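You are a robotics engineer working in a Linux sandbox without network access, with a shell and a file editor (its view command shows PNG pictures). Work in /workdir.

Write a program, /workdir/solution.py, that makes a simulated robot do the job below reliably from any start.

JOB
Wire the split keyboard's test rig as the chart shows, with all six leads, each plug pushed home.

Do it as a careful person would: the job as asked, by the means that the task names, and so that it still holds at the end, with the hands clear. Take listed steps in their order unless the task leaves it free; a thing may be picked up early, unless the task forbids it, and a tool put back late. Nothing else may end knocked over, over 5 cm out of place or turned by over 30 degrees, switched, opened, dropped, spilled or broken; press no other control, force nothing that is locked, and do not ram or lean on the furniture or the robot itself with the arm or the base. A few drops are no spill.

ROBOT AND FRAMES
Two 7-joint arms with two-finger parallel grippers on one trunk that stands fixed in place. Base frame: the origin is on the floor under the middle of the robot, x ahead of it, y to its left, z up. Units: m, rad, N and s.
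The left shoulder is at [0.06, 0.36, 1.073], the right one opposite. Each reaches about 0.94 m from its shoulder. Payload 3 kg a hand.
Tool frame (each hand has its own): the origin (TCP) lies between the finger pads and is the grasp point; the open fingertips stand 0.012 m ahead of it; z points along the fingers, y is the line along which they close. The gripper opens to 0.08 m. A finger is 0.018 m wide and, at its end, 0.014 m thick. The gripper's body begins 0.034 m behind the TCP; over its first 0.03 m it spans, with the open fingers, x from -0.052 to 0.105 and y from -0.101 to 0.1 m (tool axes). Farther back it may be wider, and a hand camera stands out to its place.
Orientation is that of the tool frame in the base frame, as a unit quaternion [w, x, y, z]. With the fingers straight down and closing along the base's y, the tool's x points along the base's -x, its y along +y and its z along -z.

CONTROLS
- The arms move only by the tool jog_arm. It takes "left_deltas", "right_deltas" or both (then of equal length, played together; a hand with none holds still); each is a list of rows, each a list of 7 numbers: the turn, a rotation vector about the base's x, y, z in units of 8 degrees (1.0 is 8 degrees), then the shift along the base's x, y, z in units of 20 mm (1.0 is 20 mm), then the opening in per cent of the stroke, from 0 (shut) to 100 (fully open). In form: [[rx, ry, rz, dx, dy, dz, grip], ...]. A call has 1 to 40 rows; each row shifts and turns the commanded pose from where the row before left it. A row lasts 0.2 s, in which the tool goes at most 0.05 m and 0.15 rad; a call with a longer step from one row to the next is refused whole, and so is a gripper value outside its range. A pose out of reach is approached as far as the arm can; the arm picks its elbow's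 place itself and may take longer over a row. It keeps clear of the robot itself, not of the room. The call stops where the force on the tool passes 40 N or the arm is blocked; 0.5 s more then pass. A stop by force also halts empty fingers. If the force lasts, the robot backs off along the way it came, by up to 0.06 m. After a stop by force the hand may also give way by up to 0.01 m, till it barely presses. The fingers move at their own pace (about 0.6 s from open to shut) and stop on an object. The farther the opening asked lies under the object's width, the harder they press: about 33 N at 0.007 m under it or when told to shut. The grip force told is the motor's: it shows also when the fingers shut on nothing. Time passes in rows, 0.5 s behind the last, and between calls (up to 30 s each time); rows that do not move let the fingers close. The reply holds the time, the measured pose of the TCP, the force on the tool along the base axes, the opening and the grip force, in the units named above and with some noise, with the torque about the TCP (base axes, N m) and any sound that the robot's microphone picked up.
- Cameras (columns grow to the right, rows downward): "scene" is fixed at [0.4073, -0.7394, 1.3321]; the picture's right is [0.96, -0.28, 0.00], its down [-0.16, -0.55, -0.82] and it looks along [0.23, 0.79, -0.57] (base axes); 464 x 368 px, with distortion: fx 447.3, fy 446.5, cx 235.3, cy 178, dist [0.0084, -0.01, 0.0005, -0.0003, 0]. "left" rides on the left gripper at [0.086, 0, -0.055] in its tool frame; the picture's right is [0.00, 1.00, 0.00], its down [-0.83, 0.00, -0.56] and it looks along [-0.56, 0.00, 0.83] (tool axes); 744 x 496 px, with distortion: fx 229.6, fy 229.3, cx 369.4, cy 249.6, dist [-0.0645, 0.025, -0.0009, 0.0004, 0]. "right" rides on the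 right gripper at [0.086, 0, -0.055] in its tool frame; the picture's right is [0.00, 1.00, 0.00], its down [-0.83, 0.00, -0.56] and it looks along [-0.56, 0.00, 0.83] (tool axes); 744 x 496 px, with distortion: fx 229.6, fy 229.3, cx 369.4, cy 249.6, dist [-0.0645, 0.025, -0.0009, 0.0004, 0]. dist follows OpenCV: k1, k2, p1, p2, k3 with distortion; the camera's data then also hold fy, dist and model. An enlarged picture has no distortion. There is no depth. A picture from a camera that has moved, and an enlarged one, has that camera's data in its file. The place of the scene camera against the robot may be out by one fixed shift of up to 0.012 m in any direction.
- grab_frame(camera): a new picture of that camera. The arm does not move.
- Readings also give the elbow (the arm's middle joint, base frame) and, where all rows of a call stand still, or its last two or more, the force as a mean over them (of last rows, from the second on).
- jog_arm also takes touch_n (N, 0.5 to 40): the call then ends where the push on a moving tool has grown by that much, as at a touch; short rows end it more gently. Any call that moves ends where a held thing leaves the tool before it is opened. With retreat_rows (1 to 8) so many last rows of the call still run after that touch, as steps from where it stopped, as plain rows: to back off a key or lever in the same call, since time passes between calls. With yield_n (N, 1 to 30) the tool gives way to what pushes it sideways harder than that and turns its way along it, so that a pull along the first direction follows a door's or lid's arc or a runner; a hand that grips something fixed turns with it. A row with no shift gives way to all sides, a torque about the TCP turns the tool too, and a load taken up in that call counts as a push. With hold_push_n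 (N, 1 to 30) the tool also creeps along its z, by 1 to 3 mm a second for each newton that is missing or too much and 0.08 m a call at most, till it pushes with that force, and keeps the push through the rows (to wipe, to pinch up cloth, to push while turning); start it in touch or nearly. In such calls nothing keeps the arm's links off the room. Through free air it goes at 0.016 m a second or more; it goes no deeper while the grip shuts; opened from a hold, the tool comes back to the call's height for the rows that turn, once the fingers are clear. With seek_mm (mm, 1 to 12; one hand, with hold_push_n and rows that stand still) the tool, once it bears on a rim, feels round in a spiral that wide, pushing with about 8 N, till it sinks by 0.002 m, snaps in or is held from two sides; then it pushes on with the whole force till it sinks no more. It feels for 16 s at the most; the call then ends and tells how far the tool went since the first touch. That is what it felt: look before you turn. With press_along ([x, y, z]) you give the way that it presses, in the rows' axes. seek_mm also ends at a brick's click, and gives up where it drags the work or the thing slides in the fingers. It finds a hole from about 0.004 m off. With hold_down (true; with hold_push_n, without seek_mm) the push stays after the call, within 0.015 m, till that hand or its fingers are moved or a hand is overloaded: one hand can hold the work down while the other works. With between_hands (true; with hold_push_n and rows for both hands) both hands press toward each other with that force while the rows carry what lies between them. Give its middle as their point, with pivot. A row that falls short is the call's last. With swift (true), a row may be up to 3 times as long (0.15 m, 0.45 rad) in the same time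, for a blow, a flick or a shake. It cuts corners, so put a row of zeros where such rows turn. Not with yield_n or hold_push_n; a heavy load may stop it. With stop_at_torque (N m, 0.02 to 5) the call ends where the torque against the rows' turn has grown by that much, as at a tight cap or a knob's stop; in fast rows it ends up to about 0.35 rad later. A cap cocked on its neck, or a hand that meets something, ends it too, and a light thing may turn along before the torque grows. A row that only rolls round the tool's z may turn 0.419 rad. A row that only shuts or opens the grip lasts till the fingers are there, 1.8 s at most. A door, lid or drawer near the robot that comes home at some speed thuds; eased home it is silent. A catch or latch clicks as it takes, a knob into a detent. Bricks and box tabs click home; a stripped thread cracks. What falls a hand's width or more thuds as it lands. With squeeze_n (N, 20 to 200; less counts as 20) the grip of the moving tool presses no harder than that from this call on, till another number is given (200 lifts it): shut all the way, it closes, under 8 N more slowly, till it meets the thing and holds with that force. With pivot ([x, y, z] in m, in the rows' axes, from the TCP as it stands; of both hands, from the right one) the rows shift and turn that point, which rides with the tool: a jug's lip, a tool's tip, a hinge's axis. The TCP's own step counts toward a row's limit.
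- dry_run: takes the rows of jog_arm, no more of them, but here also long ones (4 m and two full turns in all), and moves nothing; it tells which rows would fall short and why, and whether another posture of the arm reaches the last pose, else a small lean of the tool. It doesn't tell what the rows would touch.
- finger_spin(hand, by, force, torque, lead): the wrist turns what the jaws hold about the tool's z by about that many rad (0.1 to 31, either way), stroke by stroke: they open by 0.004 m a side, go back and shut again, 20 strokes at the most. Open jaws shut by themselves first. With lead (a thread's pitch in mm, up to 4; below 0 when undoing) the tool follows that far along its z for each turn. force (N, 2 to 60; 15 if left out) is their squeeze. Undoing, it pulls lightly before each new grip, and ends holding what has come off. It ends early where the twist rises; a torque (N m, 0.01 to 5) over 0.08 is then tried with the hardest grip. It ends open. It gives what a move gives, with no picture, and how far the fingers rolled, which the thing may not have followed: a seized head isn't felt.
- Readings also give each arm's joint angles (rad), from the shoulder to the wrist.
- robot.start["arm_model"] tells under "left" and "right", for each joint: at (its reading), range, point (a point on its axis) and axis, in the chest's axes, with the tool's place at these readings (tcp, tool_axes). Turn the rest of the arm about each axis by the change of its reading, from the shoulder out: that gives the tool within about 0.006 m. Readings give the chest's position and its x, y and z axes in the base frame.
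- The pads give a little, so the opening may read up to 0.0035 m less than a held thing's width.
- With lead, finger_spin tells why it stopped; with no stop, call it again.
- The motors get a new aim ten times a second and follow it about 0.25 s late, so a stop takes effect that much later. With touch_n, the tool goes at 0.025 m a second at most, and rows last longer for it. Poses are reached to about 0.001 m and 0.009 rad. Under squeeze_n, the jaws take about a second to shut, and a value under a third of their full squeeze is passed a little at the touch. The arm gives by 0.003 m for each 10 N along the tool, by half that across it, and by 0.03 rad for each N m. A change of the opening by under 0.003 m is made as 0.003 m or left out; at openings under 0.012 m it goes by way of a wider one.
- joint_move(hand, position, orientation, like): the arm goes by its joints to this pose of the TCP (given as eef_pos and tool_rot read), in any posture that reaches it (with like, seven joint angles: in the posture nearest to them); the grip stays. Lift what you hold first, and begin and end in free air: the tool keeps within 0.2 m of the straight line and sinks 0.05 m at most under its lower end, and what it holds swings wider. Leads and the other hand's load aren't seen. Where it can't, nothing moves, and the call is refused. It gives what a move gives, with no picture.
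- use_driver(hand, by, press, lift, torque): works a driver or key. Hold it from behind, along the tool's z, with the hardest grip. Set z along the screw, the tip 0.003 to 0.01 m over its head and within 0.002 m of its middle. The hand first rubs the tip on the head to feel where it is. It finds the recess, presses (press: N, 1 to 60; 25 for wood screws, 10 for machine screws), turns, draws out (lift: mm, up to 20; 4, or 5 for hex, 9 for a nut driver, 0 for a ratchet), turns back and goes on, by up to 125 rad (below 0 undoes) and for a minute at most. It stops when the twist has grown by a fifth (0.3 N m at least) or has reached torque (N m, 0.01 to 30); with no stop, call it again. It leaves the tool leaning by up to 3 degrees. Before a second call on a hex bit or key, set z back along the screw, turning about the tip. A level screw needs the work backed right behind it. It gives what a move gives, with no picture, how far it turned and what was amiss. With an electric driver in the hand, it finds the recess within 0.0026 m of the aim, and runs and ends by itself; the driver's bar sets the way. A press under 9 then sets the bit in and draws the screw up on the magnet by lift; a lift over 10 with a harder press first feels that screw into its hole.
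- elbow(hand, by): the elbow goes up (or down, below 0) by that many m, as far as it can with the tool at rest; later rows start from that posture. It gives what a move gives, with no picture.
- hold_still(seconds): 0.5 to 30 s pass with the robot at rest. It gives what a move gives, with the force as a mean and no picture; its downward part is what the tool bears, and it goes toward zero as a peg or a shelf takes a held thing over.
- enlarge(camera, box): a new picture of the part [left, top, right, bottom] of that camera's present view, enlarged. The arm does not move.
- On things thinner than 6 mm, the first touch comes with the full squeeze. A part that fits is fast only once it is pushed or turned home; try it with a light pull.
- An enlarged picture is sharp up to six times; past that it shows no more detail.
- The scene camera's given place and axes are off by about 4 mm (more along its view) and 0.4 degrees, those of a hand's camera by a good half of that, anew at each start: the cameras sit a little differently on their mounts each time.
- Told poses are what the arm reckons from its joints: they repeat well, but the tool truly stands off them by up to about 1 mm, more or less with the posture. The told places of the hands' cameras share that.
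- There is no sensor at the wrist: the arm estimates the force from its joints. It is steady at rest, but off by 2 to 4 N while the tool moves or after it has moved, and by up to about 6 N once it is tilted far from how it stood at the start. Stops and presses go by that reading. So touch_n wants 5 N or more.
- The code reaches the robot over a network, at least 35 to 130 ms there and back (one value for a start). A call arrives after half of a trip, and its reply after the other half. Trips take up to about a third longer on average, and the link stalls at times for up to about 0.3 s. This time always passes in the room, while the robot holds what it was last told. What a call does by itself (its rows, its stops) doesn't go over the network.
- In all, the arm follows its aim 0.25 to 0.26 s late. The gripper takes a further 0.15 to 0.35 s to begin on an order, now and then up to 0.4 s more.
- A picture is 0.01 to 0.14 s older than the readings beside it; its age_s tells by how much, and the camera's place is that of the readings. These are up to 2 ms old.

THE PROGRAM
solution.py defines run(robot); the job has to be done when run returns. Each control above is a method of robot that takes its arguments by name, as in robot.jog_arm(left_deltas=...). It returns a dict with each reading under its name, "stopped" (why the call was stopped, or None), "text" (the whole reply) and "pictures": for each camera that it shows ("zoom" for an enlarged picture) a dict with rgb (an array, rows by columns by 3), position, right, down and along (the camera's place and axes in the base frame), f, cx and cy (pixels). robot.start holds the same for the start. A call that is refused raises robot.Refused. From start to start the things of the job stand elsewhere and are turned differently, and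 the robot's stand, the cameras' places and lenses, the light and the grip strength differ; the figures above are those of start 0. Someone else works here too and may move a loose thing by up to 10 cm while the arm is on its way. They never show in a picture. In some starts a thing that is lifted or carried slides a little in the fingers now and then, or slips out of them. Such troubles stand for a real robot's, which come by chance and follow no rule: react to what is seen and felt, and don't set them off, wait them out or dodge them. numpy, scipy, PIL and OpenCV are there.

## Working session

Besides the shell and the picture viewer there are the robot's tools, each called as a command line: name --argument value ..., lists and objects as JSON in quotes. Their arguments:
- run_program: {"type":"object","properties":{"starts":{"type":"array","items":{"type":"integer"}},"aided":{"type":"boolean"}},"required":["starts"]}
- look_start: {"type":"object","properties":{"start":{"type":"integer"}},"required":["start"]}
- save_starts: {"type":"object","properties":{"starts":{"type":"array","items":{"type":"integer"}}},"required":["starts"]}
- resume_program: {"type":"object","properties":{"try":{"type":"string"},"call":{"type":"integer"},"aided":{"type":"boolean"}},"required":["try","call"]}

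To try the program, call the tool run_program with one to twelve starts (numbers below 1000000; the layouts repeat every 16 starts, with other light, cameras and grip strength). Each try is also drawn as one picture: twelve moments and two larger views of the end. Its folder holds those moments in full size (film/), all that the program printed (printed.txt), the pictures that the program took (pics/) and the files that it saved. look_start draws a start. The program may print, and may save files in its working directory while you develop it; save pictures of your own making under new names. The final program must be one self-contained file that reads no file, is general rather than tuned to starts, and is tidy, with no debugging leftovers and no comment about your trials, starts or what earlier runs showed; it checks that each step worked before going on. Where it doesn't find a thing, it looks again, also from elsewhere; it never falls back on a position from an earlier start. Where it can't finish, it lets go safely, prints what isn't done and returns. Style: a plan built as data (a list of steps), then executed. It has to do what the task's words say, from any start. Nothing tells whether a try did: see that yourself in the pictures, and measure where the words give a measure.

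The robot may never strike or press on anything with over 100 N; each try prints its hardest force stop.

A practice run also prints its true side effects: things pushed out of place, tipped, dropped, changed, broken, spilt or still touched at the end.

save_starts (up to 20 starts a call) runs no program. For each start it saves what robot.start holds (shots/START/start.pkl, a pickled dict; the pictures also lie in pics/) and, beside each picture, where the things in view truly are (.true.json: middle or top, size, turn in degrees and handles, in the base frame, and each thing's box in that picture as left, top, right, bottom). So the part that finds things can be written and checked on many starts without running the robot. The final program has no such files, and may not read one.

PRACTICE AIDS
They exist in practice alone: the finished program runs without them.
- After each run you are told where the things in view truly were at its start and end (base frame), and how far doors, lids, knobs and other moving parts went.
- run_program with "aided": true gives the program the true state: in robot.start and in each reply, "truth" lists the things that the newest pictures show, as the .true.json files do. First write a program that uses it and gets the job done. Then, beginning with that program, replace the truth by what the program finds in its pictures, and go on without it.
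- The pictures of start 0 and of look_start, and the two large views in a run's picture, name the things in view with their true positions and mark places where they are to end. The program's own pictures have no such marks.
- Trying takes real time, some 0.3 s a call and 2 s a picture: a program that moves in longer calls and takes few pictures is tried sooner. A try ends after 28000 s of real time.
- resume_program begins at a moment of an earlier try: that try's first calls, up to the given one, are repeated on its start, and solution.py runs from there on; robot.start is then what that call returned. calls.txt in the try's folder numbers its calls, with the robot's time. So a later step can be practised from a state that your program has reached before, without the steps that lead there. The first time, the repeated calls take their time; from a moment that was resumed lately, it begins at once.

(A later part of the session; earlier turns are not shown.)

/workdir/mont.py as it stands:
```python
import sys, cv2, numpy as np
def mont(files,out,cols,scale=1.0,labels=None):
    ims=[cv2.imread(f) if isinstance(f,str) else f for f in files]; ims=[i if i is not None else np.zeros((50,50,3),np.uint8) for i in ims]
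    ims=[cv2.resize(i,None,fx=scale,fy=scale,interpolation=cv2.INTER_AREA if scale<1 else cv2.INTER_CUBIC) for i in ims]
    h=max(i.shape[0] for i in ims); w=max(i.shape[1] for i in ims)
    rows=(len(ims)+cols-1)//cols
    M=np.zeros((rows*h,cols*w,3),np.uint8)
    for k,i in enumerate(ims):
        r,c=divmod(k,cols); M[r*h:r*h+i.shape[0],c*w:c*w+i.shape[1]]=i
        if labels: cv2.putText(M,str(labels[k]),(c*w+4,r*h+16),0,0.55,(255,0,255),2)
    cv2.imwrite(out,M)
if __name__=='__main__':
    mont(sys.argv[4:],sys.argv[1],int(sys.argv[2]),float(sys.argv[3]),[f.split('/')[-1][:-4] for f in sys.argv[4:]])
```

```bash
cd /workdir; cat src/f_pick.py
```

```text
# ---------------------------------------------------------------- taking a plug

GRIP_BACK = 0.0175   # the grip, behind the body's front
GRIP_DEPTH = 0.0085  # the plug's axis, ahead of the TCP
CORD_HEIGHT = 0.004


@dataclass
class Lead:
    colour: str
    ends: tuple                 # its two sockets
    laid: np.ndarray = None     # where a plug of it was last laid down

    def anchor(self, station):
        """The mouth of the socket that already holds this lead, if there is one."""
        return next((station.sockets[end] for end in self.ends if end in station.filled), None)


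def grip_angles(socket, anchored):
    """Between fingers and plug, best first. Over the back row the hand has to slope; over a rising cord it must not."""
    if socket not in FRONT_ROW:
        return 63, 66, 69
    return (75, 79, 70) if anchored else (72, 76, 68)


def nominal_hold(colour, angle):
    along = turn(Y, -angle) @ Z
    place = GRIP_DEPTH * Z + along * (GRIP_BACK - SHAPES[colour].body / 2)
    return Plug(colour, place, np.c_[along, Y, np.cross(along, Y)])


def plugging_attitude(hand, held, socket, sunk=1.0):
    """The hand's attitude that sets the held plug upright in the socket, with its joint angles and their strain."""
    station = hand.station
    first, last = station.row(socket)[[0, -1]]
    swings = np.array([0, 6, -6, 12, -12, 18, -18] if held.is_round else [0, 2, -2, 4, -4])
    along = unit(held.along * [1, 0, 1])
    across = Y if held.is_round else unit(held.axes[:, 1] - along * (along @ held.axes[:, 1]))
    tools = plug_axes(heading(first - last) + 90 + swings, 90) @ np.array([along, across, np.cross(along, across)])
    places = station.sockets[socket] - sunk * held.shape.pin * Z - tools @ held.tip
    joints, strain = hand.postures(places, tools, WRIST_OVER, 2 * held.shape.wide + 0.008)
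    strain += abs(swings) / 30
    best = strain.argmin()
    return tools[best], joints[best], strain[best]


def choose_hand(station, lead, socket, spot):
    """The hand that most easily reaches both the socket and the plug's place."""
    hold = nominal_hold(lead.colour, grip_angles(socket, lead.anchor(station) is not None)[0])

    def effort(hand):
        reach = hand.postures(at_height(spot, station.top + 0.06)[None], attitude(0, 15)[None], UPRIGHT, 0.02)[1][0]
        parked = abs(hand.place[1]) > PARKED[1] - 0.02
        return plugging_attitude(hand, hold, socket)[2] + reach + 0.15 * parked - SIDE[hand.name] * spot[1]

    return take_turn(station, min(station.hands.values(), key=effort).name)


def cord_cover(view, points, colours=SOCKETS):
    return np.max([view.sample(view.colour(name), points) for name in colours], axis=0)


def elbow_room(view, plug, bench):
    """How far to both sides of the plug's body the bench is bare of cords."""
    along, across = unit(plug.along * [1, 1, 0]), unit(np.cross(Z, plug.along))
    ahead, aside = np.meshgrid(np.linspace(-0.015, 0.005, 21), np.arange(0.0025, 0.028, 0.001))
    cover = 0
    for sign in (-1, 1):
        edge = at_height(plug.place, bench + CORD_HEIGHT / 2) + sign * plug.shape.wide * across
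        cover += cord_cover(view, edge + ahead[..., None] * along + sign * aside[..., None] * across).mean(1)
    return aside[np.argmax(np.r_[cover[:-1] > 0.15, True]), 0]


def look_down(hand, y, azimuth):
    """A picture of the bench in front of the rig."""
    x, _, top = hand.station.middle
    tilt, ahead = (-10, -0.16) if azimuth == 0 else (0, -0.15)
    hand.go(np.array([x + ahead, y, top + 0.13]), attitude(azimuth, tilt), UPRIGHT, STROKE)
    return hand.picture()


def loose_plugs(view, station, colour):
    x, y, _ = station.middle
    low, high = max(view.place[1] - 0.25, y - 0.32), min(view.place[1] + 0.25, y + 0.32)
    plugs = spot_plugs(view, colour, (x - 0.31, low), (x - 0.01, high), station.bench + SHAPES[colour].thin)
    return [plug for plug in plugs if plug.quality > 0.72]


def find_plug(station, lead, socket):
    """Looks for the plug that is to go into the socket. Returns a rough pose, and the view of the bench."""
    anchor, (x, y, _) = lead.anchor(station), station.middle
    between = np.mean([station.sockets[end][1] for end in lead.ends])
    spot = np.array([x - 0.12, between, station.bench]) if lead.laid is None else lead.laid
    hand = choose_hand(station, lead, socket, spot)
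    facing = 0 if anchor is None else 180
    for shift, azimuth in ((0, facing), (0, 180 - facing), (0.12, 0), (-0.12, 0), (0.24, 0), (-0.24, 0)):
        if abs(spot[1] + shift - y) > 0.3:
            continue
        view = look_down(hand, spot[1] + shift, azimuth)
        plugs = loose_plugs(view, station, lead.colour)
        if anchor is not None:
            plugs = [plug for plug in plugs if np.linalg.norm(plug.place - anchor) < 0.36]
        if plugs:
            break
    else:
        raise Setback(f"no loose {lead.colour} plug was found")
    if anchor is not None:
        return min(plugs, key=lambda p: np.linalg.norm(p.place - spot) - 0.06 * p.along @ unit(p.place - anchor)), view
    if lead.laid is None:
        spot = max(plugs, key=lambda plug: (between - y) * plug.place[1]).place
    nearest = min(plugs, key=lambda plug: np.linalg.norm(plug.place - spot))
    pair = [plug for plug in plugs if np.linalg.norm(plug.place - nearest.place) < 0.07]
    towards = np.sign(between - station.sockets[socket][1])
    return max(pair, key=lambda p: min(elbow_room(view, p, station.bench), 0.023) + 0.02 * towards * p.place[1]), view


def examine(hand, guess):
    """Measures a lying plug from two sides. Returns it, and the view from most nearly above."""
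    station, axes, views = hand.station, attitude(heading(guess.along), 8), []
    ahead = min(0.06, (station.middle[0] - 0.06 - guess.place[0]) / max(guess.along[0], 0.01))
    over = guess.place + max(ahead, 0) * guess.along + 0.09 * Z
    inward = axes[:, 1] * np.sign(axes[:, 1] @ (station.middle - 0.2 * X - over))
    for aside in (0.07, -0.005):
        hand.go(over + aside * inward, axes, UPRIGHT, STROKE)
        views.insert(0, hand.picture(guess.place, 0.045))
    seen = spot_plugs(views[0], guess.colour, guess.place - 0.035, guess.place + 0.035, guess.place[2])
    if not seen:
        raise Setback("the plug is no longer where it was seen")
    plug = measure_lying(views, min(seen, key=lambda p: np.linalg.norm(p.place - guess.place) - 0.03 * p.quality))
    if plug.quality < 0.35:
        raise Setback("the plug could not be measured")
    return plug, views[0]


def lowest_fingertip(place, axes, gap):
    return (place + np.concatenate(finger_corners(gap)) @ axes.T)[:, 2].min()


def grasp_pose(station, plug, angle):
    """The hand's pose for gripping a lying plug, with the camera on the cord's side."""
    across = unit(np.cross(Z, plug.along))
    fingers = np.cos(np.radians(angle)) * plug.along + np.sin(np.radians(angle)) * np.cross(across, plug.along)
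    axes = np.c_[np.cross(across, fingers), across, fingers]
    place = plug.place + plug.along * (plug.shape.body / 2 - GRIP_BACK) - GRIP_DEPTH * fingers
    return place + Z * max(station.bench - 0.0005 - lowest_fingertip(place, axes, 0.02), 0), axes


def close_on(hand, plug, place, axes, opening):
    """Comes down gently around the plug and shuts the fingers."""
    hand.go(place + 0.06 * Z, axes, UPRIGHT, opening)
    hand.glide((place + 0.018 * Z, axes), pace=0.015)
    hand.jog((place + 0.004 * Z, axes), (place, axes), pace=(0.004, 0.001), touch_n=7)
    if hand.place[2] > place[2] + 0.0035:
        raise Setback("the fingers came down on something")
    hand.jog(opening=0)
    if hand.gap < 0.005:
        raise Setback("the fingers missed the plug")
    held = plug.moved(-hand.axes.T @ hand.place, hand.axes.T)
    along = unit(held.along * [1, 0, 1])
    hand.held = Plug(plug.colour, held.place * [1, 0, 1], np.c_[along, Y, np.cross(along, Y)])


def free_spot(view, station, colour, wished):
    """Where near the wished place a plug can lie clear of the other leads."""
    grid = level_grid(wished - [0.08, 0.1, 0], wished + [0.08, 0.1, 0], station.bench + CORD_HEIGHT / 2, 0.002)
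    cover = cord_cover(view, grid, [name for name in SOCKETS if name != colour])
    offset = grid - station.middle
    off_bench = (abs(offset[..., 0] + 0.145) > 0.085) | (abs(offset[..., 1]) > 0.25)
    cost = cv2.GaussianBlur(cover, (0, 0), 11) + 20 * (((grid - wished) * [1.6, 1, 0]) ** 2).sum(-1) + off_bench
    return grid.reshape(-1, 3)[cost.argmin()]


def lay_down(hand, lead, view=None):
    """Lays the held plug on a free part of the bench, so that it can be gripped for plugging in."""
    station, anchor, held = hand.station, lead.anchor(hand.station), hand.held
    x, y, top = station.middle
    if anchor is None:
        wished = np.array([x - 0.09, np.clip(hand.place[1], y - 0.2, y + 0.2), station.bench])
    else:
        wished = np.array([x - 0.19, anchor[1] + np.clip(hand.place[1] - anchor[1], -0.13, 0.13), station.bench])
    spot = wished if view is None else free_spot(view, station, lead.colour, wished)
    azimuth = heading(spot - anchor) if anchor is not None else 0 if abs(hand.axes[0, 0] + 1) < 1.3 else 180
    axes = attitude(azimuth + 180 * (held.along[0] > 0), np.clip(np.degrees(np.arcsin(held.along[2])), 0, 25))
    place = at_height(spot, station.bench + 0.014)
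    height = max(hand.place[2], top + 0.07)
    hand.glide((at_height(hand.place, height), hand.axes), (at_height(place, height), hand.axes), pace=0.02)
    hand.go(at_height(place, height), axes, UPRIGHT)
    hand.glide((place + 0.03 * Z, axes), pace=0.02)
    hand.jog((place + 0.006 * Z, axes), pace=0.003, touch_n=7)
    lead.laid = spot
    let_go(hand)


def let_go(hand):
    """Opens the fingers a little and draws them back, clear of the rig."""
    station, width, hand.held = hand.station, hand.gap, None
    hand.jog(opening=min(max(width, 0.011) + 0.01, STROKE))
    back = hand.place - 0.035 * hand.axes[:, 2]
    if hand.axes[2, 2] < -0.7:
        hand.jog((back, hand.axes), (at_height(back, max(back[2], station.top + 0.06)), hand.axes), pace=(0.012, 0.03))
    else:
        away = np.array([min(back[0], station.middle[0] - 0.11), back[1], station.top + 0.07])
        hand.jog((back, hand.axes), (away, hand.axes), (away + 0.07 * Z, hand.axes), pace=(0.012, 0.025, 0.035))


def shift_plug(hand, lead, plug, view):
    """Moves a plug that lies awkwardly to a better place; the fingertips stay above the cords around it."""
    place = plug.place + (GRIP_DEPTH - 0.001) * Z
    place[2] = max(place[2], hand.station.bench + CORD_HEIGHT + 0.0115)
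    opening = 2 * plug.shape.wide + 0.008
    for azimuth in (0, 180):
        axes = attitude(heading(plug.along) + azimuth, 0)
        if hand.reaches(place, axes, UPRIGHT, opening):
            close_on(hand, plug, place, axes, opening)
            lay_down(hand, lead, view)
            return
    raise Setback("there is no room to grip the plug")


def topple(hand, plug):
    """Pushes a flat plug that stands on its edge over onto its face."""
    axes = attitude(heading(plug.along), 0)
    aside = axes[:, 1] * np.sign(axes[:, 1] @ (hand.station.middle - 0.17 * X - plug.place))
    start = at_height(plug.place - 0.027 * aside, hand.station.bench + 0.023)
    hand.go(start + 0.05 * Z, axes, UPRIGHT, 0)
    end = start + 0.022 * aside
    hand.jog((start, axes), (end, axes), pace=0.005, touch_n=8)
    hand.glide((end + 0.07 * Z, axes), pace=0.02)


def pick_up(station, lead, socket):
    """Grips the plug for this socket, first making it lie well if it does not. Returns the hand."""
    for _ in range(4):
        guess, bench_view = find_plug(station, lead, socket)
        hand = choose_hand(station, lead, socket, guess.place)
        plug, view = examine(hand, guess)
        if not plug.is_round and abs(plug.axes[2, 2]) < 0.6:
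            topple(hand, plug)
            continue
        room = elbow_room(view, plug, station.bench)
        opening = 2 * (plug.shape.wide + np.clip(room - 0.016, 0.004, 0.009))
        for angle in grip_angles(socket, lead.anchor(station) is not None) if room > 0.018 else ():
            place, axes = grasp_pose(station, plug, angle)
            if hand.reaches(place, axes, UPRIGHT, opening) and \
                    np.isfinite(plugging_attitude(hand, nominal_hold(lead.colour, angle), socket)[2]):
                close_on(hand, plug, place, axes, opening)
                if abs(hand.gap - (2 * plug.shape.wide - 0.001)) > 0.0018:
                    raise Setback("the fingers do not hold the plug squarely")
                return hand
        shift_plug(hand, lead, plug, bench_view)
    raise Setback("the plug could not be made to lie well")
```

```bash
cd /workdir; cat src/g_insert.py src/h_plan.py; cat devwrap.py obs.py build.sh lg.sh sl.sh
```

```text
# ---------------------------------------------------------------- carrying and plugging in

def upright_attitude(hand, socket):
    """The hand's attitude and joint angles for starting the held plug in the socket."""
    for sunk in (1.0, 0.3):
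        tool, joints, strain = plugging_attitude(hand, hand.held, socket, sunk)
        if np.isfinite(strain):
            return tool, joints, sunk == 1.0
    raise Setback("the plug sits too crooked for its socket")


def hang_and_lay(hand, lead, socket):
    """Lifts the whole lead free and lays its other plug down again, pointing away from the socket."""
    station, axes, mouth = hand.station, hand.axes, hand.station.sockets[socket]
    towards = np.sign(sum(station.sockets[end][1] - mouth[1] for end in lead.ends))
    wished = np.array([station.middle[0] - 0.2, mouth[1] + 0.13 * towards, station.bench])
    above = at_height(wished, station.bench + 0.42)
    hand.glide((hand.place + 0.03 * Z, axes), (at_height(0.5 * (hand.place + above), station.bench + 0.2), axes),
               (above, axes), pace=(0.012, 0.022, 0.03))
    landing = free_spot(hand.picture(), station, lead.colour, wished)
    tool = upright_attitude(hand, socket)[0]
    away = unit((mouth - landing) * [1, 1, 0])
    above = at_height(landing - 0.045 * X - 0.02 * away, above[2])
    hand.swing(above, attitude(180, 10), UPRIGHT[-1:])
    hand.swing(above - 0.02 * Z, tool, WRIST_OVER)
    lead.laid = landing
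    hand.glide(*[(at_height(above + ahead * away, station.bench + height), tool)
                 for ahead, height in ((0, 0.33), (0.05, 0.27), (0.14, 0.15))], pace=0.015)


def bring_round(hand, socket):
    """Lifts a plug whose lead is already plugged in at its other end, and sets it upright."""
    station = hand.station
    place = np.array([station.middle[0] - 0.12, hand.place[1], station.top + 0.1])
    hand.glide((hand.place + 0.03 * Z, hand.axes), (place, hand.axes), pace=(0.012, 0.022))
    tool, joints, _ = upright_attitude(hand, socket)
    if hand.axes[0, 0] < 0.7:
        hand.swing(place, attitude(180, 10), UPRIGHT[-1:])
    hand.swing(place, tool, [joints])


def sight_held(hand):
    """Measures how the plug sits between the fingers now."""
    view = hand.picture(hand.place + hand.axes @ hand.held.place, 0.025)
    plug = measure_held(view, hand.held, hand.place, hand.axes)
    if plug.quality < 0.3:
        raise Setback("the plug was not made out between the fingers")
    hand.held = plug


def sight_socket(hand, socket):
    """The socket's place as this camera sees it now, judged from all the rings around it."""
    sockets, known = hand.station.sockets, hand.station.sockets[socket]
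    view, offsets = hand.picture(known, 0.06), []
    for colour, names in SOCKETS.items():
        for name in names:
            if np.linalg.norm(sockets[name] - known) < 0.06 and name not in hand.station.filled:
                rings = find_rings(view, colour, sockets[name] - 0.017, sockets[name] + 0.017, known[2], 0.0005)
                offsets += [centre - sockets[name] for likeness, centre in rings[:1] if likeness > 0.8]
    return known + np.median(offsets, axis=0) if offsets else known


def press(hand, force, **options):
    """Presses the held plug straight down. Says whether it was heard to snap home."""
    hand.station.call("jog_arm", hold_push_n=force, press_along=[0, 0, -1], **options,
                      **{f"{hand.name}_deltas": [[0] * 7] * (3 if options else 8)})
    return "snap" in hand.station.readings["text"]


def insert(hand, socket):
    """Starts the plug in the socket by feel and pushes it home."""
    station = hand.station
    for _ in range(3):
        tool = upright_attitude(hand, socket)[0]
        hover = station.sockets[socket] + [-0.035, 0, 0.025] - tool @ hand.held.tip
        height = np.clip(hand.place[2], hover[2], hover[2] + 0.06)
        hand.glide((at_height(hover, height), tool), (hover, tool), pace=0.02)
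        sight_held(hand)
        tool, _, room_to_finish = upright_attitude(hand, socket)
        touch = sight_socket(hand, socket) - tool @ hand.held.tip
        hand.glide((touch + 0.016 * Z, tool), (touch + 0.003 * Z, tool), pace=(0.01, 0.004))
        home = press(hand, 28 if room_to_finish else 9, seek_mm=5)
        if not home and hand.place[2] < touch[2] - 0.003:
            if not room_to_finish:
                grip, steeper = hand.held.place, hand.axes @ turn(Y, -7)
                hand.jog((hand.place + (hand.axes - steeper) @ grip, steeper), pace=0.001)
            home = press(hand, 30)
        if home:
            station.filled.add(socket)
            return
        hand.glide((at_height(hand.place, touch[2] + 0.02), hand.axes), pace=0.006)
    raise Setback("the plug did not go home")


def plug_in(station, lead, socket):
    hand = pick_up(station, lead, socket)
    if lead.anchor(station) is None:
        hang_and_lay(hand, lead, socket)
    else:
        bring_round(hand, socket)
    insert(hand, socket)
    let_go(hand)
# ---------------------------------------------------------------- the plan

CHART = (("red", "tester POWER L", "left POWER"),       # the back row first, while it can be reached
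         ("red", "tester POWER R", "right POWER"),
         ("white", "tester USB", "left USB"),
         ("yellow", "tester SCAN L", "left SCAN"),
         ("yellow", "tester SCAN R", "right SCAN"),
         ("blue", "left LINK", "right LINK"))

Step = namedtuple("Step", "title action arguments")


def clear_hands(station):
    for hand in station.hands.values():
        park(hand)


def make_plan():
    plan = [Step("find the rig", survey, ())]
    for colour, *ends in CHART:
        lead = Lead(colour, tuple(ends))
        plan += [Step(f"plug the {colour} lead into {end}", plug_in, (lead, end)) for end in ends]
    return plan + [Step("clear the hands", clear_hands, ())]


def recover(station, step):
    """After a setback: lays down what is held and brings the hands up."""
    for hand in station.hands.values():
        try:
            if hand.held:
                lay_down(hand, step.arguments[0])
        except Setback as setback:
            print(f"laying the plug down: {setback}")
        if hand.opening < 0.005 or hand.place[2] < station.top + 0.04:
            let_go(hand)


def carry_out(station, step, attempts=3):
    for _ in range(attempts):
        try:
            step.action(station, *step.arguments)
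            return True
        except Setback as setback:
            print(f"{step.title}: {setback}")
            recover(station, step)
    return False


def run(robot):
    station = Station(robot)
    undone = [step.title for step in make_plan() if not carry_out(station, step)]
    print("Not done: " + "; ".join(undone) if undone else "All six leads are plugged in.")


# ================= dev only
import pickle as _pk, copy as _cp, time as _tm, traceback as _tb, os as _os
np.set_printoptions(precision=4, suppress=True, linewidth=200)
_LOG = open('log.txt', 'w'); _N = [0, 0.0]
def _log(*a): print(*a, file=_LOG, flush=True)
def _slim(o):
    if isinstance(o, View): o = _cp.copy(o); o.maps = {}; return ('View', dict(o.__dict__))
    if isinstance(o, Plug): return ('Plug', dict(o.__dict__))
    if isinstance(o, Hand): return ('Hand', dict(name=o.name, readings={k: v for k, v in o.station.readings.items() if k not in ('pictures',)}, held=_slim(o.held), mount=o.mount, mat=o.mat))
    if isinstance(o, Station): return ('Station', {k: _slim(v) for k, v in o.__dict__.items() if k not in ('robot', 'readings')})
    if isinstance(o, Lead): return dict(o.__dict__)
    if isinstance(o, (list, tuple)): return [_slim(x) for x in o]
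    if isinstance(o, dict): return {k: _slim(v) for k, v in o.items()}
    return o
def _show(o):
    if isinstance(o, Plug):
        e = Rotation.from_matrix(o.axes).as_euler('ZYX', degrees=True)
        return '<%s %s az%.0f p%.1f r%.0f q%.2f>' % (o.colour, o.place, *e, o.quality)
    if isinstance(o, Hand): return o.name + (' held(%s ang %.1f q%.2f)' % (o.held.place * 1000, np.degrees(np.arctan2(-o.held.along[0], o.held.along[2])), o.held.quality) if o.held else '')
    if isinstance(o, (View, Station)): return '.'
    if isinstance(o, Lead): return o.colour
    if isinstance(o, (list, tuple)): return '[' + ' '.join(_show(x) for x in o) + ']'
    if isinstance(o, np.ndarray) and o.ndim > 1: return 'M'
    if isinstance(o, float): return '%.4f' % o
    return str(o)[:200]
_OBS = [False]; _VIEWS = []; _TRUTH = [None]
_os.makedirs('dump', exist_ok=True)
def _watch(name, dump=False):
    if name not in globals(): return
    f = globals()[name]
    def g(*a, **k):
        t = _tm.process_time(); n0 = len(_VIEWS); pre = _slim(a) if dump else None; r = None
        if name.startswith(('plug_in', 'recover', 'inspect', 'press')): _log('==', _N[0], name, _show(a))
        try:
            r = f(*a, **k); return r
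        except Setback as e:
            _log('  !!', name, e); raise
        finally:
            _log('  >', _N[0], name, _show(a), '->', _show(r), 'cpu %.1f' % (_tm.process_time() - t))
            if dump: _pk.dump(dict(args=pre, after=_slim(a), result=_slim(r), views=_slim(_VIEWS[n0:]), truth=_TRUTH[0]), open('dump/%03d_%s.pkl' % (_N[0], name), 'wb'))
    globals()[name] = g
for _n in ('find_plug', 'examine', 'sight_held', 'sight_socket', 'survey', 'free_spot', 'inspect'): _watch(_n, True)
for _n in ('close_on', 'hang_and_lay', 'bring_round', 'insert', 'let_go', 'lay_down', 'plug_in', 'loose_plugs', 'elbow_room', 'recover', 'shift_plug', 'topple'): _watch(_n)
_pic = Hand.picture
def _pic2(self, *a, **k):
    v = _pic(self, *a, **k); _VIEWS.append(v); return v
Hand.picture = _pic2
class _Rob:
    def __init__(s, r): s._r = r; s.start = r.start; s.Refused = r.Refused
    def __getattr__(s, n):
        def f(**k):
            _N[0] += 1
            try: o = getattr(s._r, n)(**k)
            except s.Refused as e: _log(_N[0], n, 'REFUSED', e); raise
            if o.get('truth'): _TRUTH[0] = o['truth']
            if 'left_eef_pos' in o:
                h = k.get('hand') or ('left' if 'left_deltas' in k else 'right'); _N[1] = o['time_s']
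                ex = [l for l in o['text'].split('\n') if 'heard' in l or 'first touch' in l]
                z = Rotation.from_quat(np.roll(o[h + '_tool_rot'], -1)).as_matrix()[:, 2]
                if n != 'hold_still': _log(_N[0], 't%.0f' % o['time_s'], n[:5], h[0], len(k.get(h + '_deltas', ())), o[h + '_eef_pos'], 'z', z.round(2), 'gap', o[h + '_finger_gap'], 'F', o[h + '_wrist_force'], 'q', np.round(o[h + '_joint angles'], 2), 'STOP %s' % o['stopped'] if o['stopped'] else '', *ex)
                if _OBS[0] and _N[0] > 30 and n != 'hold_still' and o[h + '_finger_gap'] < 0.06:
                    other = 'left' if h == 'right' else 'right'
                    if abs(o[other + '_eef_pos'][1]) > 0.47:
                        pic = s._r.enlarge(camera=other, box=[190, 70, 560, 320])['pictures']['zoom']
                        _os.makedirs('obs', exist_ok=True); cv2.imwrite('obs/%03d.jpg' % _N[0], pic['rgb'][:, :, ::-1])
            else: _log(_N[0], n, k.get('box', ''))
            return o
        return f
_run = run
def run(robot):
    try: _run(_Rob(robot))
    except Exception: _log(_tb.format_exc()); raise
_OBS[0]=True
#!/bin/bash
# build.sh [dev] [extra file]
cd /workdir
python - "$@" <<'P'
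import sys,glob
s='\n\n\n'.join(open(f).read().strip('\n') for f in sorted(glob.glob('src/[a-h]_*.py')))+'\n'
if len(sys.argv)>1:
    s+=open('devwrap.py').read()
    for f in sys.argv[2:]: s+='\n'+open(f).read()
compile(s,'solution.py','exec'); open('solution.py','w').write(s); print(len(s.split('\n')),'lines')
P
#!/bin/bash
# short log
grep -v "^[0-9]* \(grab\|enlarge\)\|recover\|elbow_room\|loose_plugs\|> [0-9]* \(plug_in\|let_go\|bring_round\|insert\|hang_and\)" /workdir/runs/$1/log.txt | sed -e 's/ q \[[^]]*\]//' -e 's/ cpu [0-9.]*//' -e 's/  */ /g' -e 's/STOP stopped in row . (.* hand)/STOP/' -e 's/; the commanded pose now lies on the row.s line, as far along as the tool got//' -e 's/; the commanded pose is now the measured one//' -e 's/the force on the tool changed by as much as was asked/touch/' -e 's/it sank and bears again, or is held from two sides/sank/' -e 's/the [a-z]* tool went since the first touch/went/' | awk -v a=$2 -v b=$3 '{n=($1=="=="||$1==">")?$2:$1; if(n+0>0)m=n+0; if(m>=a&&m<=b)print}' | cut -c1-${4:-200}
#!/bin/bash
/workdir/lg.sh $1 $2 $3 260 | grep "==\|!!\|STOP\|went\|heard\|examine\|sight_held\|REFUS\|shift_\|topple\|free_spot${4:+\|$4}" | sed -e 's/examine \[.*\] ->/examine/' -e 's/ F \[[^]]*\]//' -e 's/free_spot.*->/spot/' -e 's/sight_held \[[a-z]* held//' -e 's/shift_plug.*/shift/' -e 's/topple.*/topple/' -e 's/jog_a //' -e 's/ \.\]$//' -e 's/\] -> None//' -e 's/ z \[[^]]*\]//' -e 's/plug_in \[\. //' | awk '!/!! plug_in/' | cut -c1-130
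```

```bash
cd /workdir; ls runs; ls runs/010_start35 | head -30; ls runs/010_start35/film; cat ob.py vd.py t9.py lib.py | head -150
```

```text
002_start0
003_start0
004_start0
005_start0
005_start16
005_start32
006_start16
006_start17
006_start18
006_start19
006_start20
006_start22
006_start24
006_start25
006_start28
006_start29
006_start30
006_start31
007_start0
007_start1
007_start13
007_start6
008_start16
008_start17
008_start19
008_start20
009_start16
009_start17
009_start19
009_start20
010_start33
010_start34
010_start35
010_start44
calls.txt
dump
film
film.png
log.txt
obs
pics
printed.txt
solution.py
00_0s.png
01_39s.png
02_89s.png
03_132s.png
04_187s.png
05_263s.png
06_412s.png
07_569s.png
08_706s.png
09_830s.png
10_1039s.png
11_1185s.png
from mont import mont
import sys,glob,cv2
# ob.py scale cols x0,y0,x1,y1 run:a-b ...
sc=float(sys.argv[1]); cols=int(sys.argv[2]); x0,y0,x1,y1=map(int,sys.argv[3].split(',')); fs=[]
for s in sys.argv[4:]:
    run,r=s.split(':'); a,b=map(int,r.split('-')); run=run.replace('_','_start')
    fs+=[f for f in sorted(glob.glob(f'/workdir/runs/{run}/obs/*.jpg')) if a<=int(f[-7:-4])<=b]
mont([cv2.imread(f)[::-1,::-1][y0:y1,x0:x1] for f in fs],'view/a.png',cols,sc,[f.split('/')[-3][-2:]+':'+f[-7:-4] for f in fs])
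from lib import *
import sys
ims=[];lab=[]
sc=float(sys.argv[1]); cols=int(sys.argv[2])
for pat in sys.argv[3:]:
  for f in dumps(pat):
    d=load(f); n=f.split('/')[-1][4:-4]
    for v in d['views']:
        P=[]
        if n=='examine' and d['result']: P=[d['result'][0]]
        if n=='sight_held': h=d['after'][0]; P=[h.held.moved(h.place,h.axes)]
        if n=='find_plug' and d['result']: P=[d['result'][0]]
        if n=='standing_plug' and d['result']: P=[d['result']]
        im=draw(v,P)
        if n=='sight_socket':
            for u in v.project(d['result']+RING_RADIUS*CIRCLE): cv2.circle(im,(int(u[0]),int(u[1])),2,(255,0,255),-1)
        if n in('examine','sight_held') and P: print(tag(f),n,ppr(P[0]),near_truth(d,P[0]))
        ims.append(im); lab.append(tag(f))
mont(ims,'view/a.png',cols,sc,lab)
from lib import *
import sys
ims=[];lab=[]
for pat in sys.argv[1:]:
  for f in dumps(pat):
    d=load(f); n=f.split('/')[-1][4:-4]; h=d['args'][0]; V=d['views']; t0=time.time()
    if not V: continue
    if n=='examine':
        g=d['args'][1]; V=V[::-1]
        seen=spot_plugs(V[0],g.colour,g.place-0.035,g.place+0.035,g.place[2])
        if not seen: print(tag(f),'none'); continue
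        p=measure_lying(V,min(seen,key=lambda p: np.linalg.norm(p.place-g.place)-0.03*p.quality))
        print(tag(f),ppr(p),near_truth(d,p).round(1),'%.1fs'%(time.time()-t0))
    else:
        q=measure_held(V[0],h.held,h.place,h.axes); p=q.moved(h.place,h.axes)
        print(tag(f),h.held.colour,'was',hpr(h.held),'now',hpr(q),near_truth(d,p).round(1),'%.1fs'%(time.time()-t0))
    for v in V: ims.append(draw(v,[p])); lab.append(tag(f))
mont(ims,'view/a.png',6,0.45,lab)
import glob
exec(''.join(open(f).read() for f in sorted(glob.glob('/workdir/src/[a-h]_*.py'))))
import pickle, time, json
from mont import mont
np.set_printoptions(precision=4,suppress=True,linewidth=170)
def q2R(q): return Rotation.from_quat([q[1],q[2],q[3],q[0]]).as_matrix()
SURV=(16,17,18,19,20,22,24,25,28,29,30,31)
def survey(s):
    L=pickle.load(open(f'/workdir/runs/006_start{s}/survey.pkl','rb'))
    V=[View(l['pic'],l['h'],q2R(l['rot'])) for l in L]
    c=np.array(L[1]['pos'])
    for k in (0,6):
        m=mat_colour(V[k+1],c+[-0.06,-0.15,0],c+[0.1,0.15,0],0.74)
        for v in V[k:k+6]: v.mat=m
    T={}
    for l in L:
        tr=l['truth']; tr=tr['things'] if isinstance(tr,dict) else tr
        for t in tr:
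            if 'plug' in t['name']: T[tuple(t['centre'])]=t
    return V,list(T.values())
def draw(v,plugs,im=None):
    im=v.rgb[:,:,::-1].copy() if im is None else im
    for p in plugs:
        P,N=outline(v,p)
        for u in v.project(P): cv2.circle(im,(int(u[0]*8),int(u[1]*8)),8,(255,0,255),-1,cv2.LINE_AA,3)
        a,b=v.project([p.place,p.tip]); cv2.line(im,tuple(a.astype(int).tolist()),tuple(b.astype(int).tolist()),(0,0,0),1)
    return im
def ppr(p):
    e=Rotation.from_matrix(p.axes).as_euler('ZYX',degrees=True)
    return '%s (%.4f %.4f %.4f) az %.0f pitch %.1f roll %.0f q %.2f'%(p.colour,*p.place,*e,p.quality)
def fat(o):
    if isinstance(o,tuple) and len(o)==2 and o[0]=='View': v=View.__new__(View); v.__dict__.update(o[1]); v.maps={}; return v
    if isinstance(o,tuple) and len(o)==2 and o[0]=='Plug': return Plug(**o[1])
    if isinstance(o,tuple) and len(o)==2 and o[0] in('Hand','Station'):
        class H: pass
        h=H(); h.__dict__.update({k:fat(v) for k,v in o[1].items()})
        if o[0]=='Hand':
            h.place=np.array(h.readings[h.name+'_eef_pos']); h.axes=q2R(h.readings[h.name+'_tool_rot']); h.gap=h.readings[h.name+'_finger_gap']
        return h
    if isinstance(o,(list,tuple)): return [fat(x) for x in o]
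    if isinstance(o,dict): return {k:fat(v) for k,v in o.items()}
    return o
def load(f):
    d=pickle.load(open(f,'rb')); t=d.pop('truth'); d=fat(d); d['truth']=(t['things'] if isinstance(t,dict) else t) or []; return d
def near_truth(d,p):
    c=p.place+p.along*(p.shape.pin-0.011)/2
    T=[t for t in d['truth'] if t['name']==p.colour+' plug']
    if not T: return None
    t=min(T,key=lambda t:np.linalg.norm(t['centre']-c)); return (c-t['centre'])*1000
def dumps(pat): return sorted(glob.glob('/workdir/runs/'+pat))
def tag(f): p=f.split('/'); return p[-3].replace('start','')+':'+p[-1][:3]

def outline(v,p):
    m,s,a,b=plug_edges(p.colour,True); si=m-(v.place-p.place)@p.axes
    fa,fb=(si*a).sum(1)<0,(si*b).sum(1)<0
    k=(fa!=fb)|(fa&fb&((a*b).sum(1)<0.8))
    return p.place+np.r_[m[k]-s[k]/4,m[k]+s[k]/4]@p.axes.T,None
def hpr(p): return '%s ang %.1f q%.2f'%((p.place*1000).round(1),np.degrees(np.arctan2(-p.along[0],p.along[2])),p.quality)
```

View /workdir/start0/pics/000_scene.png

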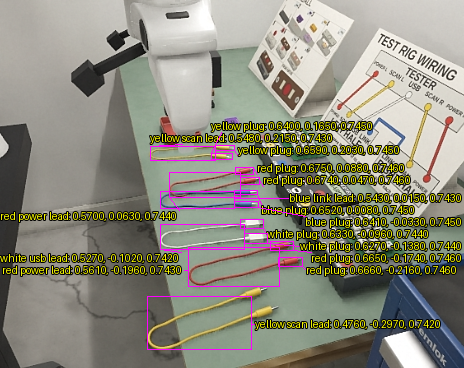

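View /workdir/runs/010_start35/film.png

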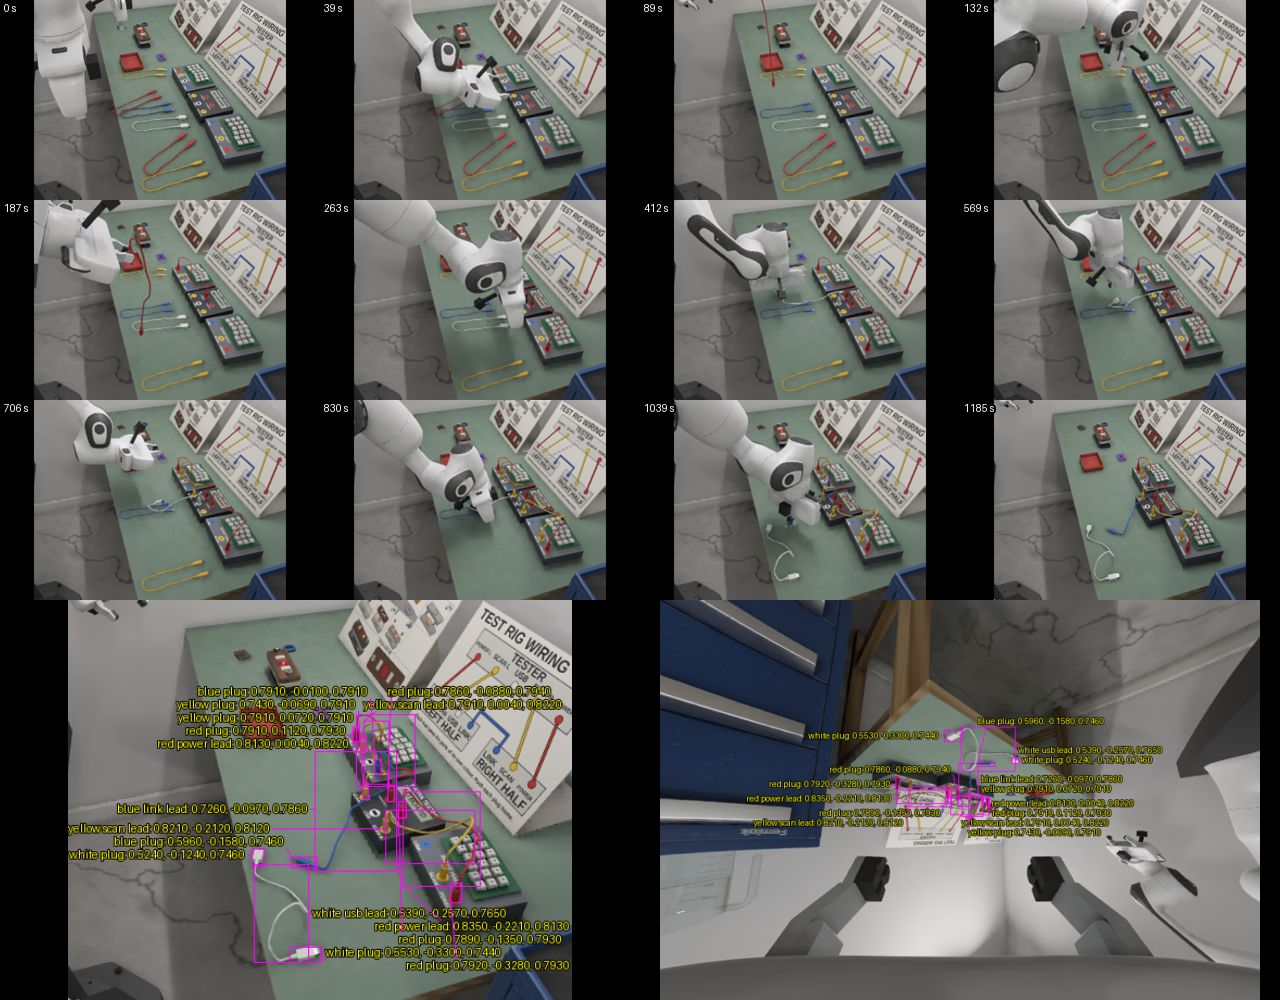

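```bash
cd /workdir; ./sl.sh 010_start35 0 500 | head -120
```

```text
== 34 red tester POWER L]
 > 43 examine [<red [0.6565 0.0456 0.7446] az17 p0.8 r0 q0.79>
 > 50 spot [0.5866 0.0482 0.7428]
 > 56 ([0.3664 0.1761 9.7082] ang 65.9 q0.81)
59 t109 r 3 [0.8225, -0.0847, 0.7984] gap 0.0108 STOP: sank went: [-0.0005, -0.0001, -0.0076] heard: snap
== 61 red left POWER]
 > 70 examine [<red [0.61 0.0458 0.7458] az158 p0.6 r0 q0.80>
 > 79 ([-2.9994 0.2414 9.3344] ang 75.8 q0.73)
82 t147 r 3 [0.7814, 0.1131, 0.798] gap 0.0106 STOP: sank went: [-0.0006, 0.0001, -0.0079] heard: snap
== 84 red tester POWER R]
 > 93 examine [<red [ 0.6912 -0.2094 0.7457] az25 p0.8 r-0 q0.79>
 > 100 spot [ 0.5846 -0.2633 0.7428]
102 joint_move REFUSED it found no way there; nothing moved
 > 108 ([-1.0858 0.3786 11.3434] ang 64.1 q0.81)
111 t204 r 3 [0.8225, -0.1325, 0.7991] gap 0.0108 STOP: sank went: [0.0002, -0.0001, -0.0075] heard: snap
== 113 red right POWER]
 > 123 examine [<red [ 0.5866 -0.2254 0.7456] az-155 p-0.9 r0 q0.80>
 > 132 ([-3.608 0.4753 9.5867] ang 73.8 q0.71)
135 t247 r 3 [0.7837, -0.3247, 0.7991] gap 0.0106 STOP: sank went: [-0.0004, 0.0003, -0.0076] heard: snap
== 137 white tester USB]
 > 147 examine [<white [ 0.7225 -0.1263 0.744 ] az-10 p1.1 r3 q0.72>
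 > 154 spot [0.5906 0.0245 0.7428]
 > 160 ([-1.9658 0.4024 15.9866] ang 54.5 q0.67)
163 t311 r 3 [0.781, -0.098, 0.8089] gap 0.015 went: [0.0019, 0.01, 0.0]
 !! insert the right arm fell short: None
168 t323 r 4 [0.7018, -0.0997, 0.7891] gap 0.015 STOP: the force on the tool passed its limit at 40 N (the readings are from after
 !! lay_down the right arm fell short: stopped in row 4 (right hand): the force on the tool passed its limit at 40 N (the readings
== 170 white tester USB]
 > 181 examine [<white [0.6156 0.0483 0.7433] az108 p-0.4 r-2 q0.76>
 > 188 spot [0.5906 0.0265 0.7428]
 > 194 ([-4.561 0.4454 12.4605] ang 71.0 q0.79)
197 t388 l 3 [0.7805, -0.1103, 0.7992] gap 0.015 STOP: sank went: [-0.0006, -0.0007, -0.0074] heard: snap
== 199 white left USB]
 > 208 examine [<white [0.6036 0.0313 0.7468] az86 p0.7 r88 q0.81>
 > 211 topple
 > 221 examine [<white [0.6169 0.0277 0.7481] az69 p-0.1 r-95 q0.79>
 > 224 topple
 > 234 examine [<white [0.6293 0.0206 0.7476] az53 p-0.5 r-97 q0.73>
 > 237 topple
 > 247 examine [<white [0.6387 0.012 0.7481] az43 p0.6 r-99 q0.74>
 > 250 topple
== 252 white left USB]
 > 262 examine [<white [0.6466 0.0016 0.7481] az34 p0.1 r-100 q0.57>
 > 265 topple
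 > 275 examine [<white [ 0.6517 -0.0078 0.7481] az30 p-0.1 r73 q0.78>
 > 278 topple
 > 288 examine [<white [ 0.656 -0.017 0.7482] az29 p-0.2 r67 q0.74>
 > 291 topple
 > 301 examine [<white [ 0.6613 -0.027 0.7478] az29 p0.7 r77 q0.74>
 > 304 topple
== 306 white left USB]
 !! examine the left arm has no clear way
 > 310 examine None
== 310 yellow tester SCAN L]
 > 319 examine [<yellow [0.7361 0.1805 0.745 ] az-20 p-3.2 r-0 q0.82>
 > 326 spot [0.5866 0.067 0.7428]
 > 332 ([-6.2456 0.2616 12.8438] ang 77.7 q0.71)
335 t661 l 3 [0.78, -0.0655, 0.8022] gap 0.0095 STOP: sank went: [-0.0002, -0.0002, -0.0058]
336 t663 l 8 [0.7816, -0.0655, 0.7972] gap 0.0095 heard: snap
== 338 yellow left SCAN]
 > 347 examine [<yellow [0.6106 0.0978 0.7448] az164 p2.9 r0 q0.79>
 > 356 ([-4.537 0.1479 10.1063] ang 80.0 q0.77)
359 t702 l 3 [0.7807, 0.0721, 0.7988] gap 0.0095 STOP: sank went: [-0.0005, 0.0001, -0.0101] heard: snap
== 361 yellow tester SCAN R]
 > 372 examine [<yellow [ 0.7009 -0.365 0.7444] az1 p-2.5 r0 q0.76>
 > 379 spot [ 0.5906 -0.2841 0.7428]
 > 385 ([-1.8067 0.0237 11.6266] ang 70.7 q0.73)
388 t761 r 3 [0.7801, -0.1528, 0.7976] gap 0.0093 STOP: sank went: [-0.0001, 0.0001, -0.01] heard: snap
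== 390 yellow right SCAN]
 > 400 examine [<yellow [ 0.6578 -0.2433 0.7474] az-160 p8.5 r0 q0.78>
 > 409 ([-3.2746 0.2943 10.0301] ang 75.2 q0.75)
412 t805 r 3 [0.786, -0.2795, 0.7984] gap 0.0095 STOP: sank went: [0.0001, 0.0, -0.0105] heard: snap
== 414 blue left LINK]
 > 424 examine [<blue [ 0.6888 -0.0793 0.7441] az-7 p0.5 r0 q0.71>
429 t836 r 19 [0.5906, -0.142, 1.1585] gap 0.0097 heard: pop
 > 431 spot [ 0.5906 -0.1404 0.7428]
432 t842 joint r 0 [0.5294, -0.1509, 1.1606] gap 0.0093 heard: thud, thud
 > 437 ([-2.4261 0.0496 13.706 ] ang 71.7 q0.66)
440 t862 r 3 [0.7769, -0.0074, 0.7999] gap 0.0091 STOP: sank went: [-0.0009, 0.0016, -0.0132] heard: snap
== 442 blue right LINK]
 > 451 examine [<blue [ 0.5903 -0.1177 0.7451] az-179 p-0.2 r0 q0.78>
 > 460 ([-3.2974 0.4814 10.5185] ang 75.8 q0.71)
463 t912 r 3 [0.7937, -0.2055, 0.8213] gap 0.0099 went: [0.0034, 0.0015, -0.0007]
 > 467 ([-3.1213 0.2376 10.3446] ang 75.5 q0.71)
470 t936 r 3 [0.7929, -0.2101, 0.8222] gap 0.0099 went: [0.0026, -0.0025, 0.0008]
 > 474 ([-2.8375 0.1997 10.4229] ang 75.5 q0.71)
477 t959 r 3 [0.7947, -0.2071, 0.822] gap 0.0099 went: [0.0041, 0.0005, 0.0009]
 !! insert the plug did not go home
== 484 blue right LINK]
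 > 493 examine [<blue [ 0.6146 -0.1555 0.7453] az142 p1.0 r0 q0.78>
```

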